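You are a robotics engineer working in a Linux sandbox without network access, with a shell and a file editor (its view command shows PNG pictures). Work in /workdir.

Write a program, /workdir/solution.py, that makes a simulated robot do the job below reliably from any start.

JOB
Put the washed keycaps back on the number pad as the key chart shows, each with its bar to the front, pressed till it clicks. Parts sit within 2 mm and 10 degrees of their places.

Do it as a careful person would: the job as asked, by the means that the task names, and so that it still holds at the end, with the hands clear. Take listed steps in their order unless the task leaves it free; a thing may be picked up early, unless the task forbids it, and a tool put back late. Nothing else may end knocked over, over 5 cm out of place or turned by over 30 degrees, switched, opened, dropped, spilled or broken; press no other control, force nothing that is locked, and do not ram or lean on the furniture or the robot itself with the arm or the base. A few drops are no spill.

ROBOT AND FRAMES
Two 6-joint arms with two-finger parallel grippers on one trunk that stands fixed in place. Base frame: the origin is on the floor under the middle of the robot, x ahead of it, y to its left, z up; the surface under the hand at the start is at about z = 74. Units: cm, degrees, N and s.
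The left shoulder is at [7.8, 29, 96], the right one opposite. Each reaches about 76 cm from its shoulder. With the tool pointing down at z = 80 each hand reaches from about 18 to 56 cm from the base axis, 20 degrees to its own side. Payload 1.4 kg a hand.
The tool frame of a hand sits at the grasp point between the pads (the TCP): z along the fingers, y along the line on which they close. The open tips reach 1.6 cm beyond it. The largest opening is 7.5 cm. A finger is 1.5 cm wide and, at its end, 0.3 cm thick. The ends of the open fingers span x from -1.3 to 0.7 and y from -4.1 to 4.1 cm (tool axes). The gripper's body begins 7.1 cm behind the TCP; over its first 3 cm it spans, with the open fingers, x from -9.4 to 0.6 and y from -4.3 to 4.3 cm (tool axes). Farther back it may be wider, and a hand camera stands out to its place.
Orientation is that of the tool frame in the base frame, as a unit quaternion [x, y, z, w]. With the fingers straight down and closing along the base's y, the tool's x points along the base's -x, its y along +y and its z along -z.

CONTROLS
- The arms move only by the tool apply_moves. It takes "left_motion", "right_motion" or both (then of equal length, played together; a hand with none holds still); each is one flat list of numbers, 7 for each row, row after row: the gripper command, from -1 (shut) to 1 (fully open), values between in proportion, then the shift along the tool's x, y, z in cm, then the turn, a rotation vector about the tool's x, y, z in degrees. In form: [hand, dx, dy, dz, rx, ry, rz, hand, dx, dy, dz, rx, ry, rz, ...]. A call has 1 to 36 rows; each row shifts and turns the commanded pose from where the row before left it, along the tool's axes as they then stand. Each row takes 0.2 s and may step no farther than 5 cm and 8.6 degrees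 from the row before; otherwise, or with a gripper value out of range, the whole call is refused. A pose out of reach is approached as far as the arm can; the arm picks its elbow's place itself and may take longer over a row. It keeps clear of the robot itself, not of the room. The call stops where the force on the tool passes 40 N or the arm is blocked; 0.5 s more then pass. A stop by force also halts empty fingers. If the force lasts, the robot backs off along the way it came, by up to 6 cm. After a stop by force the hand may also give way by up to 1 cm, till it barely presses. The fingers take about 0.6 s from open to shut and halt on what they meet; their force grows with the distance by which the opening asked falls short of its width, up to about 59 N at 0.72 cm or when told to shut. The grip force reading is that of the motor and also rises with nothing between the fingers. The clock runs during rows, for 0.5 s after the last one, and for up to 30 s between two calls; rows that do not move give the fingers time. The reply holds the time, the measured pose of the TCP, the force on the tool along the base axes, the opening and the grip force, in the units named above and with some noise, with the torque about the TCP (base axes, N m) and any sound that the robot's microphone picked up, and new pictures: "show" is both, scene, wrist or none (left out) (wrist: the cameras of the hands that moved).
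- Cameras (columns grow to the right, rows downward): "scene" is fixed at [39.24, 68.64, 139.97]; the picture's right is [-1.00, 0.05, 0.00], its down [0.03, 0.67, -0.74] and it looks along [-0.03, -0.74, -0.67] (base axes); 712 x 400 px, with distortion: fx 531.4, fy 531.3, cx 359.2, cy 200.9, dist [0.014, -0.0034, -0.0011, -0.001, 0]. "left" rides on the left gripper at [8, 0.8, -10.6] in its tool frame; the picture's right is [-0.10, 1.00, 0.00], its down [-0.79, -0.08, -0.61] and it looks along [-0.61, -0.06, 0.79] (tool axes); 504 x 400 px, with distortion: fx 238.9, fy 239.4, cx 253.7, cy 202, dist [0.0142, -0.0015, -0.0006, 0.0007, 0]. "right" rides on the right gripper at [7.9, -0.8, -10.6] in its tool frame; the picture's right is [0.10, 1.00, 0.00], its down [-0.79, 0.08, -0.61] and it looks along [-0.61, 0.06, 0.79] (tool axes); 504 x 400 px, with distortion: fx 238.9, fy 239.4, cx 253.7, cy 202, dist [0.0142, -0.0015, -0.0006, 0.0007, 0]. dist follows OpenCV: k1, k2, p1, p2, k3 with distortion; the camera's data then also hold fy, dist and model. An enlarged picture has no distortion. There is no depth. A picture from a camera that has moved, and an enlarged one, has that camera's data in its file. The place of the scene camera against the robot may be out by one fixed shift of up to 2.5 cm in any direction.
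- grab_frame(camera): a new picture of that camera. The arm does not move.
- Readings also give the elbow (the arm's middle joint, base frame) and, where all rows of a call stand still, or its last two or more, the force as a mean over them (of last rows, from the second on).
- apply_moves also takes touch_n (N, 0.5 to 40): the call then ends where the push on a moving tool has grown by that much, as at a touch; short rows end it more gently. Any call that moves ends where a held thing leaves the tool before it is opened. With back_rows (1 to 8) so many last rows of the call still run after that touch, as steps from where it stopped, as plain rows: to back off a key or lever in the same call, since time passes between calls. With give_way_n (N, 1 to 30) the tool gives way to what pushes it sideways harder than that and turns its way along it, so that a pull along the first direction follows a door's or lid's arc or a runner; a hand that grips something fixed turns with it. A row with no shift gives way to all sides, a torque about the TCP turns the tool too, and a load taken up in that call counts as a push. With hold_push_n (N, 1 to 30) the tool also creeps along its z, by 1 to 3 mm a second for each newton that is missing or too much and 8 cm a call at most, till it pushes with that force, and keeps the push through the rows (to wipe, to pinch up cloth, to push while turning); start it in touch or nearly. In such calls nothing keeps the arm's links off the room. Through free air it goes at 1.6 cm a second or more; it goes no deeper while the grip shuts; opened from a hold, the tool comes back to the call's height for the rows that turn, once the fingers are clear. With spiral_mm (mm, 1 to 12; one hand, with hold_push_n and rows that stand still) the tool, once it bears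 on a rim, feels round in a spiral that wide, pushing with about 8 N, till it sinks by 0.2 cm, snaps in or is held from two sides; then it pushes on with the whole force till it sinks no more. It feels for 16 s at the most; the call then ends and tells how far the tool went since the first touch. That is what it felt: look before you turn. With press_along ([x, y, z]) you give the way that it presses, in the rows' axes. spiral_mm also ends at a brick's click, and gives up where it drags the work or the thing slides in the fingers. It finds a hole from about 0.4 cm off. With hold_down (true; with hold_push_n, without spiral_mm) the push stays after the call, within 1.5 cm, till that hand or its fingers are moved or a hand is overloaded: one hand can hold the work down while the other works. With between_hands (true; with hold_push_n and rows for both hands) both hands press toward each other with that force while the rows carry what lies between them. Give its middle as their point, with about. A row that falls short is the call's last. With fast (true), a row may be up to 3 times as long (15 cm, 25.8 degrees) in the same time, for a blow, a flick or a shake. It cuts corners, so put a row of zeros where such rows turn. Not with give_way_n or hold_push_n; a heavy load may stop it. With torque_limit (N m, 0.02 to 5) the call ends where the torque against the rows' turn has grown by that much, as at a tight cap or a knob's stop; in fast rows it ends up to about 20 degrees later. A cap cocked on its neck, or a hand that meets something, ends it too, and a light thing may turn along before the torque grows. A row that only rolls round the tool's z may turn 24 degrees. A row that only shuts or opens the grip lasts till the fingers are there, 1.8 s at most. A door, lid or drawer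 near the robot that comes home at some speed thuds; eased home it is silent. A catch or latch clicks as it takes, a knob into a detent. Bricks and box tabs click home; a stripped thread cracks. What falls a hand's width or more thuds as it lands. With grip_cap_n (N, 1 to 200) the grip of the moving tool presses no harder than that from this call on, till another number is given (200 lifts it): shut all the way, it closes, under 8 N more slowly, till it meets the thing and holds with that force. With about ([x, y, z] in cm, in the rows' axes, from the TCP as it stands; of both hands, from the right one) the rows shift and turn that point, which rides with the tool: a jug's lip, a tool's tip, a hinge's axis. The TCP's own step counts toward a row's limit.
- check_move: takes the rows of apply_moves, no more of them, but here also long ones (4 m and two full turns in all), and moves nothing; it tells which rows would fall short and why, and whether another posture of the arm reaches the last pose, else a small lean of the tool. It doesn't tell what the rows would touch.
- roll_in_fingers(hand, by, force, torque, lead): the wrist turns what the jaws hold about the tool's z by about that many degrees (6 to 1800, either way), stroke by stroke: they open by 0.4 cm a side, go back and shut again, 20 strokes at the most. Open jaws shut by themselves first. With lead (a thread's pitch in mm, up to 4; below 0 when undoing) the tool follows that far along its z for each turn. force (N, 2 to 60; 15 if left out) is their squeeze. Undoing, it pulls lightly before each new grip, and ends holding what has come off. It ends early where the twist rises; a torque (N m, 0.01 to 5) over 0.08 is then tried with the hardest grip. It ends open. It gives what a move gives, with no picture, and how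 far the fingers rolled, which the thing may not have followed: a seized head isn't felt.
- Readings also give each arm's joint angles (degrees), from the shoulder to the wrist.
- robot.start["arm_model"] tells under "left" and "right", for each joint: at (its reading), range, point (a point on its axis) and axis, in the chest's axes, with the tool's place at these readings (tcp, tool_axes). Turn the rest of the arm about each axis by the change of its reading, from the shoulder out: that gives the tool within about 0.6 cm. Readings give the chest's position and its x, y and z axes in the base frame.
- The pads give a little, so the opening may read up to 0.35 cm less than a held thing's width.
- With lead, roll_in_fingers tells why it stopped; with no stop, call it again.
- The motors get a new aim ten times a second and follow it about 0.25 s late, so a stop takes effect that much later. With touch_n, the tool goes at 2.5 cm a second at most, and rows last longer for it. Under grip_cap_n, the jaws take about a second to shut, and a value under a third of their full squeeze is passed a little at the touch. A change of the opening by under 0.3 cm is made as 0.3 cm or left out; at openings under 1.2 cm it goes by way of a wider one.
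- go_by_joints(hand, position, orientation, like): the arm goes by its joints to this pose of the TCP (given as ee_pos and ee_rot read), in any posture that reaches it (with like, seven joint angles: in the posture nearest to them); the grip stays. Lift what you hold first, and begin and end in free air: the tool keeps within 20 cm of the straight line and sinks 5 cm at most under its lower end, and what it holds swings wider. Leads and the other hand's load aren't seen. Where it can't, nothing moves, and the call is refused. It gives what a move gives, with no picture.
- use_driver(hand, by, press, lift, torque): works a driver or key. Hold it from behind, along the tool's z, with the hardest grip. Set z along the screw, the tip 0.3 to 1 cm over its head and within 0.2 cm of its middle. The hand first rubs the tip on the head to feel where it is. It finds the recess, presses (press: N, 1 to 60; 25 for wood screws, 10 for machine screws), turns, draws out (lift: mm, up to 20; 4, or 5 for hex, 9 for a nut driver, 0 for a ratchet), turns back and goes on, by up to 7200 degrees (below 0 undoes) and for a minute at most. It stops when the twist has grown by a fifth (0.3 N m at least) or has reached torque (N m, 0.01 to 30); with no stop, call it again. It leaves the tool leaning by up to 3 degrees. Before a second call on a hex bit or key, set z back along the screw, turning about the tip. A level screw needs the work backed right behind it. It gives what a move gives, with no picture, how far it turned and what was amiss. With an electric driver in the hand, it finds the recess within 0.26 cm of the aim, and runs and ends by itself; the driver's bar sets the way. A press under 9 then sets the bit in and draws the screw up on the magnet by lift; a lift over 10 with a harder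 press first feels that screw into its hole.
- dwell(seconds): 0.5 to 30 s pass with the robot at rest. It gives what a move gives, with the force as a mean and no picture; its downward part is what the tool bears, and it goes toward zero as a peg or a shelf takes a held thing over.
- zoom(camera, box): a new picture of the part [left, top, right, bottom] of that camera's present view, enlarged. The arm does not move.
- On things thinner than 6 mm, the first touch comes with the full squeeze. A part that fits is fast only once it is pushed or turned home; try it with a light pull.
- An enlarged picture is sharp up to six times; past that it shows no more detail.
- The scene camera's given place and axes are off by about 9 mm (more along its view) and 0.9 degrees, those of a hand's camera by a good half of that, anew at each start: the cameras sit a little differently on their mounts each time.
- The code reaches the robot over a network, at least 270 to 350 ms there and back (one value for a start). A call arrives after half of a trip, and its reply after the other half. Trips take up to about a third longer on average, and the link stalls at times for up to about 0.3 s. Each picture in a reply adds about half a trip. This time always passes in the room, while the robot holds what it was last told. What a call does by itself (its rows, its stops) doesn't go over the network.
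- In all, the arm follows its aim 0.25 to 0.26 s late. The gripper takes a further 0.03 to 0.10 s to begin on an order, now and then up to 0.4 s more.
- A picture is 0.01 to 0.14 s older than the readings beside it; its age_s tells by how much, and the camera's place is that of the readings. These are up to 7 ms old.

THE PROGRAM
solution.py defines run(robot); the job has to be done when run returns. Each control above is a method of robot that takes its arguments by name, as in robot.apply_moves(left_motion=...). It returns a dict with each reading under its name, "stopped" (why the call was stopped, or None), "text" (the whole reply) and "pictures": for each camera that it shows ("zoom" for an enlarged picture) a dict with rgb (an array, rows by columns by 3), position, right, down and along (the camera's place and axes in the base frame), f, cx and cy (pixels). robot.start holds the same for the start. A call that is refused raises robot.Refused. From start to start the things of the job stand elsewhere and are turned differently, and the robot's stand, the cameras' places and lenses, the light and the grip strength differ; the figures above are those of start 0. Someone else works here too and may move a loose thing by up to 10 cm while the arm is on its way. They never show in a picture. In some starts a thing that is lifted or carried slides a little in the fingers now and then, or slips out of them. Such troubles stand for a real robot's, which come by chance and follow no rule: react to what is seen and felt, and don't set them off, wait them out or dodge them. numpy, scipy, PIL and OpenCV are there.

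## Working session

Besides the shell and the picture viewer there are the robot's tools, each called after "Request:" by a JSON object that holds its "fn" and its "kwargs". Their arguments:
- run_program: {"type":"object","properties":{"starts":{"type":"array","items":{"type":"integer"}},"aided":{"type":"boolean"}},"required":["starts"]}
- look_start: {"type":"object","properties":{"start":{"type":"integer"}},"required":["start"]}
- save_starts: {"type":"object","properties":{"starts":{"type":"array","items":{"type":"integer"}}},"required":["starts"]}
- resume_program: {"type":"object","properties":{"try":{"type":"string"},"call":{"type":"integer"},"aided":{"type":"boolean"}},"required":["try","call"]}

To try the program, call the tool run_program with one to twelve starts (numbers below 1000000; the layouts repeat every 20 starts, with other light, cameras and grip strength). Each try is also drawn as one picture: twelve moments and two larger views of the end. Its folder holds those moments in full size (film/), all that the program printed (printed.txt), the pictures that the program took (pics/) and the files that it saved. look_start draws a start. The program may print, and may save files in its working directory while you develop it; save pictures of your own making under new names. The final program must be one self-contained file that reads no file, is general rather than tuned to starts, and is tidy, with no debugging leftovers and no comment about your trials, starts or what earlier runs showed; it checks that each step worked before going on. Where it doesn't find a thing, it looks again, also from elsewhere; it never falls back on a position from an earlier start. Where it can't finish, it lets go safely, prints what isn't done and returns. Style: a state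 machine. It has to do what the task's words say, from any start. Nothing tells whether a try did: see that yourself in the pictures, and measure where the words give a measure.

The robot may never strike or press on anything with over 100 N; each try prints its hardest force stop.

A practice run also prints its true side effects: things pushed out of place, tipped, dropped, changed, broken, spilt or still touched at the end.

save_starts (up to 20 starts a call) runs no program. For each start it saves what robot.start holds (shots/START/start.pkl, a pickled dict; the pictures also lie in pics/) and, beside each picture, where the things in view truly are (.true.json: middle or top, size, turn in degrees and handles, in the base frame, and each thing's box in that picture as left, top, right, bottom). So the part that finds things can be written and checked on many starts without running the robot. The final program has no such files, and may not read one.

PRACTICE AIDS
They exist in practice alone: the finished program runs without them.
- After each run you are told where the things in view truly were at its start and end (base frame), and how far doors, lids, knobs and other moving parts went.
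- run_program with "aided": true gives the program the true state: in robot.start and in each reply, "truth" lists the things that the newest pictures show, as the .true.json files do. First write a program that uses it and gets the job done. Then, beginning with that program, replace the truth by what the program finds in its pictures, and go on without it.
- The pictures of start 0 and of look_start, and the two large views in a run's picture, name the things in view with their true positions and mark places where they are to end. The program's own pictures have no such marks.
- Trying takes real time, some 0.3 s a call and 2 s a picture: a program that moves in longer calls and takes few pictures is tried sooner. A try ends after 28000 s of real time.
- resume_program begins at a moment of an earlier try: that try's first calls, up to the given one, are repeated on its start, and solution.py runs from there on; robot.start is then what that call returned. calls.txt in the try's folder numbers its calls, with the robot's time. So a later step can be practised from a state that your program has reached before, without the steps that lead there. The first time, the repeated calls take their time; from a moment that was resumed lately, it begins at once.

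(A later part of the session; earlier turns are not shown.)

```bash
cd /workdir && ls && ls src dev && wc -l src/* && cat dev/build.sh dev/exp.sh dev/ed.py
```

```text
dev
pics
runs
shots
solution.py
src
start0
v
dev:
arm0.py
ba_cap.py
ba_cap2.py
ba_cap3.py
ba_pad.py
ba_rest.py
base.py
build.sh
build0.sh
capviews.pkl
ed.py
exp.sh
kin.py
legends.pkl
legends.py
legends_old.pkl
lib.py
mklegends.py
mkwide.py
mont.py
rl.py
sab.py
sab2.py
summ.py
t_fallen.py
t_find.py
t_find2.py
t_grip.py
t_plan.py
t_plan2.py
t_read.py
t_read2.py
t_wide.py
tools.py
vis0.py

src:
00_head.py
10_geometry.py
20_shapes.py
25_legends.py
30_vision.py
35_find.py
37_fallen.py
40_arm.py
50_belief.py
60_plan.py
65_look.py
70_job.py
    9 src/00_head.py
  125 src/10_geometry.py
  141 src/20_shapes.py
   65 src/25_legends.py
  183 src/30_vision.py
  117 src/35_find.py
  132 src/37_fallen.py
  206 src/40_arm.py
  141 src/50_belief.py
  157 src/60_plan.py
  185 src/65_look.py
  370 src/70_job.py
 1831 total
cd /workdir; cat src/[0-9]*.py dev/tools.py > solution.py; python3 -c "import solution"
cd /workdir; cat src/[0-9]*.py dev/tools.py - > solution.py; python3 -c "import solution"
def sub(f,a,b,n=1):
    import glob
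    f=glob.glob(f'/workdir/src/{f}*')[0] if f[0].isdigit() else f
    s=open(f).read();assert s.count(a)>=1,(f,a);assert n==0 or s.count(a)==1,('many',f,a);open(f,'w').write(s.replace(a,b))
```

```bash
cd /workdir && cat src/00_head.py src/10_geometry.py src/20_shapes.py src/30_vision.py
```

```text
"""Put the keycaps back on the number pad. Units: cm, degrees, N; poses are 4 x 4 matrices."""
from collections import Counter, namedtuple
from enum import Enum, auto
from functools import lru_cache, partial
from itertools import product

import cv2
import numpy as np
from scipy.spatial.transform import Rotation


# ---------------------------------------------------------------- geometry

inv, norm = np.linalg.inv, np.linalg.norm
UP = np.array([0.0, 0.0, 1.0])


def turn(degrees):
    return Rotation.from_rotvec(np.radians(degrees)).as_matrix()


def turn_of(R):
    return np.degrees(Rotation.from_matrix(R).as_rotvec())


def pose(position=(0, 0, 0), R=np.eye(3)):
    T = np.eye(4)
    T[:3, :3], T[:3, 3] = R, position
    return T


def flat_pose(x, y, z, yaw):
    return pose([x, y, z], turn([0, 0, yaw]))


def yaw_of(T):
    return np.degrees(np.arctan2(T[1, 0] - T[0, 1], T[0, 0] + T[1, 1]))


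def lean_of(T):
    return np.degrees(np.arccos(np.clip(T[2, 2], -1, 1)))


def angle_between(T, U):
    return np.degrees(np.arccos(np.clip((np.sum(T[:3, :3] * U[:3, :3]) - 1) / 2, -1, 1)))


def aligning(a, b):
    """The least turn that takes the direction a to b."""
    axis = np.cross(a, b)
    return turn(axis / max(norm(axis), 1e-12) * np.degrees(np.arctan2(norm(axis), np.dot(a, b))))


def wrap(degrees):
    return (degrees + 180) % 360 - 180


def twist(x):
    return pose(x[:3], turn(x[3:6]))


def twist_of(T):
    return np.r_[T[:3, 3], turn_of(T[:3, :3])]


def apply(T, points):
    return np.asarray(points) @ T[:3, :3].T + T[:3, 3]


def shifted(T, step):
    return pose(T[:3, 3] + step, T[:3, :3])


def pointing(yaw, tilt):
    """Tool axes with the fingers down, leaning away from the camera by tilt, the whole turned by yaw."""
    return turn([0, 0, yaw]) @ turn([0, -tilt, 0]) @ np.diag([-1.0, 1.0, -1.0])


class Chain:
    """Closed-form kinematics of one arm: azimuth, shoulder, elbow, wrist pitch, wrist yaw, roll."""

    JOINTS = [0, 1, 3, 4, 5, 6]

    def __init__(self, start, hand):
        model = start['arm_model'][hand]
        origin, axes = np.array(start['chest position']), np.array(start['chest axes']).T
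        point = np.array(model['point'])[self.JOINTS] @ axes.T + origin
        axis = np.array(model['axis'])[self.JOINTS] @ axes.T
        tool = pose(axes @ model['tcp'] + origin,
                    Rotation.from_matrix(axes @ np.array(model['tool_axes']).T).as_matrix())
        wrist = point[5] + axis[5] * ((point[4] - point[5]) @ axis[5])
        ahead = np.cross(axis[1], UP)
        side_view = np.array([[(p - point[0]) @ ahead, p[2]] for p in (*point[1:4], wrist)])
        self.base, self.shoulder = point[0][:2], side_view[0]
        self.links = norm(np.diff(side_view, axis=0), axis=1)
        self.wrist = apply(inv(tool), wrist)
        self.signs = np.sign([axis[0][2], 1, 1, 1, axis[4] @ np.cross(tool[:3, 2], axis[1]), axis[5] @ tool[:3, 2]])
        self.zero = self.angles(tool) - self.signs * np.array(model['at'])[self.JOINTS]
        self.limits = np.sort(np.array(model['range'])[self.JOINTS] * self.signs[:, None] + self.zero[:, None])

    def angles(self, T):
        """Joint angles for one or many tool poses; the elbow is straight where the arm is too short."""
        R = T[..., :3, :3]
        w = T[..., :3, 3] + R @ self.wrist
        dx, dy = w[..., 0] - self.base[0], w[..., 1] - self.base[1]
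        azimuth = np.arctan2(dy, dx)
        c, s = np.cos(azimuth)[..., None], np.sin(azimuth)[..., None]
        ahead, across = R[..., 0, :] * c + R[..., 1, :] * s, R[..., 1, :] * c - R[..., 0, :] * s
        yaw = np.arcsin(np.clip(across[..., 2], -1, 1))
        pitch = np.arctan2(ahead[..., 2], R[..., 2, 2]) % (2 * np.pi)
        roll = np.arctan2(across[..., 0], across[..., 1])
        upper, fore, hand = self.links
        r = np.hypot(dx, dy) - self.shoulder[0] - hand * np.sin(pitch)
        h = w[..., 2] - self.shoulder[1] - hand * np.cos(pitch)
        bend = (r * r + h * h - upper ** 2 - fore ** 2) / (2 * upper * fore)
        elbow = np.arccos(np.clip(bend, -1, 1))
        shoulder = np.arctan2(r, h) - np.arctan2(fore * np.sin(elbow), upper + fore * np.cos(elbow))
        return np.degrees(np.stack([azimuth, shoulder, elbow, pitch - shoulder - elbow, yaw, roll], -1))

    def tool(self, q):
        lean = np.cumsum(q[1:4])
        r = self.shoulder[0] + np.sin(np.radians(lean)) @ self.links
        h = self.shoulder[1] + np.cos(np.radians(lean)) @ self.links
        R = Rotation.from_euler('ZYX', [q[0], lean[2], -q[4]], degrees=True).as_matrix() @ turn([0, 0, q[5]])
        azimuth = np.radians(q[0])
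        wrist = np.array([self.base[0] + r * np.cos(azimuth), self.base[1] + r * np.sin(azimuth), h])
        return pose(wrist - R @ self.wrist, R)

    def jacobian(self, q, point=(0, 0, 0)):
        """Shift of a point of the tool (cm) and turn (degrees) in base axes, for each degree of each joint."""
        T = self.tool(q)
        moved = [self.tool(q + 0.01 * e) for e in np.eye(6)]
        return np.array([np.r_[apply(U, point) - apply(T, point), turn_of(U[:3, :3] @ T[:3, :3].T)]
                         for U in moved]).T / 0.01


# ---------------------------------------------------------------- what the things look like

# The key chart: column and row (from the back) of each cap's middle.
CHART = {'lock': (0, 0), 'slash': (1, 0), 'star': (2, 0), 'minus': (3, 0),
         'seven': (0, 1), 'eight': (1, 1), 'nine': (2, 1), 'plus': (3, 1.5),
         'four': (0, 2), 'five': (1, 2), 'six': (2, 2),
         'one': (0, 3), 'two': (1, 3), 'three': (2, 3), 'enter': (3, 3.5),
         'zero': (0.5, 4), 'dot': (2, 4)}
TEAL = ('lock', 'slash', 'star', 'minus', 'plus')
PITCH = 1.905
SPOT = {key: np.array([(c - 1.5) * PITCH, (2 - r) * PITCH, 0]) for key, (c, r) in CHART.items()}
EXTRA = {key: np.array([c % 1, r % 1]) * PITCH for key, (c, r) in CHART.items()}
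CAP_FOOT, CAP_TOP, CAP_HEIGHT, PRINT_Z, WALL = 0.911, 0.701, 1.056, 1.125, 0.137
MIDDLE = UP * CAP_HEIGHT / 2
CAP_SIDES = np.array([[0, 1, 0.21], [-1, 0, 0.21], [0, -1, 0.21], [1, 0, 0.21]])
PAD_HALF, PLATE_HALF = np.array([4.673, 5.625]), np.array([3.903, 4.854])
PLATE_Z, SLIDER_Z, STEM_Z = 1.255, 1.85, 2.21
RIM_Z, REST_Z, SEAT_Z = 1.85, 1.616, 1.5  # a cap's foot: on top of its stem, slipped over it, pressed home
TIP_Z = 1.6
NOTHING = np.zeros((0, 6, 4))

ANY, BRIGHT, DARK, RED, BLUE = range(5)
CHANNEL = np.array([[0, 0, 0], [0.5, 0.3, 0.2], [-0.5, -0.3, -0.2], [1, 0, 0], [-1, 0, 0.9]])


def rectangle(half, z):
    return np.c_[np.array([[1, 1], [-1, 1], [-1, -1], [1, -1]]) * half, np.full(4, z)]


def rounded(half, radius, z):
    arc = np.radians(np.arange(4)[:, None] * 90 + np.arange(4) * 30).ravel()
    return np.repeat(rectangle(np.subtract(half, radius), z), 4, 0) + radius * np.c_[np.cos(arc), np.sin(arc), 0 * arc]


def edge_marks(line, kind, step, closed=True):
    """Marks along an outline that has its inside on the left: rows of point, direction and kind."""
    line = np.vstack([line, line[:1]]) if closed else np.asarray(line)
    sides = np.diff(line, axis=0)
    ends = np.r_[0, np.cumsum(norm(sides, axis=1))]
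    count = max(2, int(ends[-1] / step))
    at = (np.arange(count) + 0.5) * ends[-1] / count
    i = np.searchsorted(ends, at) - 1
    along = sides[i] / norm(sides[i], axis=1)[:, None]
    return np.c_[line[i] + along * (at - ends[i])[:, None], along, np.full(count, kind)]


def moved_marks(T, marks):
    return np.c_[apply(T, marks[:, :3]), marks[:, 3:6] @ T[:3, :3].T, marks[:, 6]]


def frustum(half0, z0, half1, z1):
    """A tapered box as six bounding planes."""
    half0, half1 = np.broadcast_to(half0, 2), np.broadcast_to(half1, 2)
    sx, sy = (half0 - half1) / (z1 - z0)
    return np.array([[1, 0, sx, -half0[0] - sx * z0], [-1, 0, sx, -half0[0] - sx * z0],
                     [0, 1, sy, -half0[1] - sy * z0], [0, -1, sy, -half0[1] - sy * z0],
                     [0, 0, 1, -z1], [0, 0, -1, z0]])


def finger_bodies(opening, margin=0.06):
    """The gripper's body and its fingers in the tool frame, as sets of bounding planes."""
    bodies = [frustum([6, 9], -12, [6, 9], -6.2) @ pose([5.2, 0, 0])]
    for side in (1, -1):
        for thick, flare in ((0.31, 0.2), (-0.3, 0.44)):
            bodies.append([[0, -side, 0, opening / 2 - margin],
                           [0, side, flare, -opening / 2 - thick - flare * TIP_Z - margin],
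                           [1, 0, 0, -0.6 - margin], [-1, 0, 0.9, -0.54 - 0.9 * TIP_Z - margin],
                           [0, 0, 1, -TIP_Z - margin], [0, 0, -1, -9]])
    return np.array(bodies)


def finger_marks(opening):
    """The outlines of both fingertips as the hand's camera sees them, in the tool frame."""
    parts = [[(-0.4, 0, 1.55), (0.45, 0, 1.55)], [(0.53, 0.04, 1.55), (0.53, 0.08, 1.55)],
             [(0.56, 0.15, 1.59), (0.56, 0.24, 1.59)], [(0.54, 0.33, 1.45), (0.54, 0.72, -0.6)]]
    marks = []
    for side in (1, -1):
        for part in parts:
            line = (np.array(part) + [0, opening / 2, 0]) * [1, side, 1]
            marks.append(edge_marks(line[::-side], DARK, 0.03 if abs(part[0][1] - 0.1) < 0.08 else 0.1, False))
    return np.vstack(marks)


def legend(key):
    """The outlines of a cap's print, bar included, in cm from the middle of its top."""
    outlines = [np.array(part.split(), float).reshape(-1, 2) / 250 for part in LEGENDS[key].split('|')]
    return outlines + [rectangle([0.3, 0.05], 0)[:, :2] - [0, 0.463]]


@lru_cache(None)
def legend_marks(key):
    kind = BRIGHT if key in TEAL else DARK
    return np.vstack([edge_marks(np.c_[line, np.full(len(line), PRINT_Z)], kind, 0.05) for line in legend(key)])


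@lru_cache(None)
def cap_corners(key):
    foot, top = CAP_FOOT + EXTRA[key], CAP_TOP + EXTRA[key]
    return np.vstack([rounded(foot, 0.112, 0), rounded(top + 0.049, 0.156, 0.903), rounded(top, 0.107, CAP_HEIGHT)])


@lru_cache(None)
def wire_frame(key):
    """Marks on all edges of a cap, each followed by the normals of the two faces that meet there."""
    foot, top = rectangle(CAP_FOOT + EXTRA[key] - 0.01, 0), rectangle(CAP_TOP + EXTRA[key] + 0.01, CAP_HEIGHT - 0.02)
    parts = []
    for k, side in enumerate(CAP_SIDES):
        for line, face in (([foot[k], foot[k - 3]], -UP), ([top[k], top[k - 3]], UP), ([foot[k], top[k]], CAP_SIDES[k - 1])):
            marks = edge_marks(line, ANY, 0.16, False)
            parts.append(np.c_[marks, np.tile(np.r_[side, face], (len(marks), 1))])
    return np.vstack(parts)


@lru_cache(None)
def hollow_marks(key):
    """What shows from below: the inner edge of the rim, and the socket."""
    squares = ((CAP_FOOT - WALL + EXTRA[key], 0, DARK), ([0.39, 0.39], 0.37, BRIGHT), ([0.21, 0.21], 0.37, DARK))
    return np.vstack([edge_marks(rectangle(half, z)[::-1], kind, 0.06) for half, z, kind in squares])


def hollow_in_view(key, marks, eye):
    """Which of the marks inside a cap show through its open foot to an eye (... by 3, in the cap's frame)."""
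    eye = eye[..., None, :]
    at = marks[:, :2] + (eye[..., :2] - marks[:, :2]) * marks[:, 2:3] / np.maximum(marks[:, 2:3] - eye[..., 2:], 0.1)
    return np.all(np.abs(at) < CAP_FOOT - WALL + EXTRA[key] + 0.01, -1) & (eye[..., 2] < -0.2 * norm(eye, axis=-1))


def cap_body(key, margin=0.06):
    return frustum(CAP_FOOT + EXTRA[key] + margin, -margin, CAP_TOP + EXTRA[key] + margin, CAP_HEIGHT + margin)


PAD_CORNERS = np.vstack([rounded(PAD_HALF, 0.19, 0), rounded(PAD_HALF, 0.19, 1.09), rounded(PAD_HALF - 0.136, 0.05, 1.226)])
PAD_MARKS = np.vstack([edge_marks(line, ANY, 0.15) for line in (*np.split(PAD_CORNERS, 3), *np.stack(np.split(PAD_CORNERS, 3), 1)[1::4])])
PLATE_MARKS = edge_marks(rectangle(PLATE_HALF, PLATE_Z), DARK, 0.15)
CROSS = np.vstack([np.array([[0.206, 0.071, STEM_Z], [0.071, 0.071, STEM_Z], [0.071, 0.206, STEM_Z]])
                   @ turn([0, 0, -90 * k]) for k in range(4)])
SWITCH_MARKS = np.vstack([edge_marks(rectangle([0.349, 0.269], SLIDER_Z), RED, 0.1), edge_marks(CROSS, RED, 0.137),
                          edge_marks(rectangle(0.522, SLIDER_Z - 0.01), BRIGHT, 0.26)])
SWITCH_BODIES = np.array([frustum(0.76, PLATE_Z - 0.1, 0.58, SLIDER_Z - 0.03), frustum(0.25, SLIDER_Z - 0.1, 0.25, STEM_Z - 0.01)])


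# ---------------------------------------------------------------- pictures

class Picture:
    """An undistorted picture. Poses handed to its methods lead into the camera's frame."""

    def __init__(self, shot):
        self.f, self.centre = shot['f'], np.array([shot['cx'], shot['cy']])
        self.matrix = np.array([[self.f, 0, shot['cx']], [0, self.f, shot['cy']], [0, 0, 1]])
        rgb = np.ascontiguousarray(shot['rgb'])
        if shot.get('dist') is not None:
            lens = self.matrix.copy()
            lens[1, 1] = shot.get('fy', self.f)
            rgb = cv2.undistort(rgb, lens, np.array(shot['dist'], float), None, self.matrix)
        self.rgb = rgb.astype(np.float32)
        self.size = np.array(rgb.shape[1::-1])
        axes = np.array([shot['right'], shot['down'], shot['along']]).T
        self.place = pose(shot['position'], Rotation.from_matrix(axes).as_matrix())

    def pixels(self, points):
        return points[..., :2] / np.maximum(points[..., 2:], 0.1) * self.f + self.centre

    def inside(self, uv, border=0):
        return np.all((uv >= border) & (uv <= self.size - 1 - border), -1)

    def on_plane(self, T, uv, z):
        """Where the pixels' rays meet the plane at height z of the frame T."""
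        back = inv(T)
        rays = np.concatenate([(uv - self.centre) / self.f, np.ones(uv.shape[:-1] + (1,))], -1) @ back[:3, :3].T
        return back[:3, 3] + rays * (z - back[2, 3]) / np.minimum(rays[..., 2:], -1e-3)

    def colours(self, uv, image=None):
        uv = uv.astype(np.float32)
        return cv2.remap(self.rgb if image is None else image, uv[..., 0], uv[..., 1], cv2.INTER_CUBIC,
                         borderMode=cv2.BORDER_REPLICATE)

    def outline(self, T, corners, step):
        """Marks along the silhouette of a convex thing."""
        uv = self.pixels(apply(T, corners)).astype(np.float32)
        return edge_marks(corners[cv2.convexHull(uv, clockwise=True, returnPoints=False)[:, 0]], ANY, step)

    def normals(self, T, marks):
        """The marks' pixels, and the directions in the picture that lead to their inner sides."""
        uv = self.pixels(apply(T, marks[:, :3]))
        along = self.pixels(apply(T, marks[:, :3] + 0.01 * marks[:, 3:6])) - uv
        return uv, along[:, ::-1] * [1, -1] / np.maximum(norm(along, axis=1), 1e-9)[:, None]

    def sees(self, T, points, bodies):
        """Which points lie in the picture and behind none of the bodies (given in the points' frame)."""
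        seen = self.inside(self.pixels(apply(T, points)), 4)
        planes = np.asarray(bodies, np.float32).reshape(-1, 6, 4)
        here = planes[..., :3] @ points.T.astype(np.float32) + planes[..., 3:]
        change = (planes[..., :3] @ inv(T)[:3, 3] + planes[..., 3]).astype(np.float32)[..., None] - here
        cross = -here / np.where(change == 0, 1e-9, change)
        enters, leaves = np.where(change < 0, cross, 0).max(1), np.where(change >= 0, cross, 1).min(1)
        return seen & ~(np.maximum(enters, 0) + 1e-4 < np.minimum(leaves, 1)).any(0)

    def visible(self, T, marks, bodies):
        return marks[self.sees(T, marks[:, :3], bodies)]

    def top_view(self, T, half, scale, bodies):
        """The plane z = 0 of the frame T seen from above: colours, what is in view, and the points."""
        x, y = (np.arange(-h * scale, h * scale + 0.5) / scale for h in np.broadcast_to(half, 2))
        points = np.dstack([*np.meshgrid(x, y), np.zeros((len(y), len(x)))])
        seen = self.sees(T, points.reshape(-1, 3), bodies @ T).reshape(points.shape[:2])
        excess = self.f / norm(T[:3, 3]) / scale
        smooth = cv2.GaussianBlur(self.rgb, (0, 0), 0.4 * excess) if excess > 1.5 else self.rgb
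        return np.maximum(self.colours(self.pixels(apply(T, points)), smooth), 0), seen, points

    def edges(self, uv, normals, kinds, reach):
        """Offset along each normal to the best edge of its kind, its strength, and which side is the brighter."""
        at = np.arange(-reach - 2, reach + 2.01, 0.5)
        line = uv[:, None] + at[:, None] * normals[:, None]
        profile = sum(self.colours(line + (k * normals[:, ::-1] * [1, -1])[:, None]) for k in (-1, 0, 1)) / 3
        slope = profile[:, 4:] - profile[:, :-4] + profile[:, 3:-1] - profile[:, 1:-3]
        s, at = contrast(slope, kinds), at[2:-2]
        peak = (s[:, 1:-1] >= s[:, :-2]) & (s[:, 1:-1] > s[:, 2:])
        rating = np.where(peak, s[:, 1:-1], 0) * np.exp(-0.5 * (at[1:-1] / (0.8 * reach)) ** 2)
        best, rows = rating.argmax(1) + 1, np.arange(len(uv))
        before, top, after = (s[rows, best + k] for k in (-1, 0, 1))
        fine = np.clip(0.5 * (before - after) / np.minimum(before - 2 * top + after, -1e-6), -1, 1)
        grey = profile.mean(2) + 10
        outer, inner = grey[rows, np.maximum(best - 2, 0)], grey[rows, np.minimum(best + 6, grey.shape[1] - 1)]
        return at[best] + 0.5 * fine, np.where(rating.max(1) > 0, top, 0), np.tanh(3 * (inner - outer) / (inner + outer))

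    def slide(self, T, marks, reach):
        """The pose T shifted across the view by up to reach cm to where the marks suit the picture best."""
        if len(marks) < 10:
            return T
        depth = apply(T, marks[:, :3])[:, 2].mean()
        step = max(1, int(round(0.035 * self.f / depth)))
        smooth = cv2.GaussianBlur(np.log(self.rgb + 20), (0, 0), 0.6 * step + 0.3)
        gx, gy = (cv2.Sobel(smooth, -1, *d, scale=step / 4) for d in ((1, 0), (0, 1)))
        marks = marks[np.linspace(0, len(marks) - 1, min(len(marks), 260)).astype(int)]
        uv, normals = self.normals(T, marks)
        count = int(reach * self.f / depth / step) + 1
        span = np.arange(-count, count + 1) * step
        score = np.zeros((len(span), len(span)))
        for (u, v), n, kind in zip(np.round(uv).astype(int), normals.astype(np.float32), marks[:, 6].astype(int)):
            window = np.ix_(np.clip(v + span, 0, self.size[1] - 1), np.clip(u + span, 0, self.size[0] - 1))
            slope = (gx[window] * n[0] + gy[window] * n[1]).reshape(1, -1, 3)
            score += np.clip(contrast(slope, np.array([kind])), -0.25, 0.25).reshape(score.shape) * (0.5 if kind == ANY else 1)
        row, column = np.unravel_index(score.argmax(), score.shape)
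        return shifted(T, np.array([span[column], span[row], 0]) * depth / self.f)

    def fit(self, T, marks_at, prior, spread, reach=0.15):
        """Refine a pose on the picture's edges. Gives the pose, the share of marks met and the covariance."""
        weight = np.diag(1.0 / np.square(spread))
        share, hessian, marks = 0.0, weight, None
        for k, part in enumerate((1, 0.8, 0.6, 0.4, 0.25, 0, 0, 0)):
            if k in (0, 4):
                marks = marks_at(T)
            if len(marks) < 10:
                return T, 0.0, inv(weight)
            uv, normals = self.normals(T, marks)
            X, kinds = apply(T, marks[:, :3]), marks[:, 6].astype(int)
            pixels = max(2.0, np.ceil(part * reach * self.f / X[:, 2].mean()))
            miss, strength, brighter = self.edges(uv, normals, kinds, pixels)
            pull = np.c_[normals, -(normals * X[:, :2]).sum(1) / X[:, 2]] * self.f / X[:, 2:] @ T[:3, :3]
            J = np.c_[pull, np.radians(np.cross(marks[:, :3], pull)), -brighter]
            sure = np.clip((strength - 4) / 16, 0, 1)
            step = np.zeros(7)
            for _ in range(3):
                w = sure / (1 + np.square((miss - J @ step) / max(0.6, pixels / 4))) ** 2 / 0.5 ** 2
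                hessian = J.T @ (J * w[:, None]) + np.pad(weight, (0, 1)) + np.diag([0] * 6 + [20])
                step = np.linalg.solve(hessian, J.T @ (w * miss) + np.r_[weight @ twist_of(inv(T) @ prior), 0])
            T = T @ twist(step)
            met = (np.abs(miss - J @ step) < 1.0) & (strength > 6)
            share = met[kinds != ANY].mean() if np.sum(kinds != ANY) >= 10 else met.mean()
        return T, share, inv(hessian)[:6, :6]

    def match(self, guess, marks_at, spread, search):
        """Slide and fit in turn for as long as that helps."""
        best = guess, 0.0, np.diag(np.square(spread))
        for reach in (search, 0.35, 0.35):
            fit = self.fit(self.slide(best[0], marks_at(best[0]), reach), marks_at, guess, spread)
            gain, best = fit[1] - best[1], max(best, fit, key=lambda fit: fit[1])
            if gain < 0.03 or best[1] > 0.92:
                break
        return best


def contrast(slope, kinds):
    """Edge strength from colour slopes (marks by steps by 3): signed by kind, or of any sign and hue."""
    grey = slope.mean(2)
    either = np.sqrt(grey ** 2 + 6 * np.square(slope - grey[..., None]).mean(2))
    return np.where((kinds == ANY)[:, None], either, np.einsum('nkc,nc->nk', slope, CHANNEL[kinds]))


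def cap_marks(picture, key, others, T, printed=True):
    """What shows of a cap at T. others: bodies in the camera's frame that may hide parts of it."""
    eye, hollow = inv(T)[:3, 3], hollow_marks(key)
    marks = [picture.outline(T, cap_corners(key), 0.06), hollow[hollow_in_view(key, hollow, eye)]]
    if printed and eye[2] > 0.3 * norm(eye):
        marks.append(legend_marks(key))
    return picture.visible(T, np.vstack(marks), others @ T)


def fit_cap(picture, key, guess, others, spread, search):
    return picture.match(guess, partial(cap_marks, picture, key, others), spread, search)


def fit_pad(picture, guess, seated, others, spread, search):
    """Fit the pad near a guess. seated: the caps on it, with their poses in its frame."""
    bare = [pose(SPOT[key]) for key in CHART if key not in seated]
    own = np.array([body @ inv(T) for T in bare for body in SWITCH_BODIES]
                   + [cap_body(key) @ inv(T) for key, T in seated.items()])
    tops = np.array([cap_body(key, -0.01) @ inv(T) for key, T in seated.items()]).reshape(-1, 6, 4)
    fixed = np.vstack([PLATE_MARKS] + [moved_marks(T, SWITCH_MARKS) for T in bare])
    prints = np.vstack([np.zeros((0, 7))] + [moved_marks(T, legend_marks(key)[::2]) for key, T in seated.items()])

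    def marks_at(T):
        low = np.vstack([fixed, picture.outline(T, PAD_CORNERS, 0.2)])
        return np.vstack([picture.visible(T, low, np.vstack([own, others @ T])),
                          picture.visible(T, prints, np.vstack([tops, others @ T]))])

    best, last = picture.match(guess, marks_at, spread, search), 0.3
    while last < best[1] < 0.92:  # the rows of switches look alike, so try the neighbouring ones
        T, last = best[0], best[1] + 0.02
        for step in ((PITCH, 0, 0), (-PITCH, 0, 0), (0, PITCH, 0), (0, -PITCH, 0)):
            best = max(best, picture.match(T @ pose(step), marks_at, spread, 0.2), key=lambda fit: fit[1])
    return best
```

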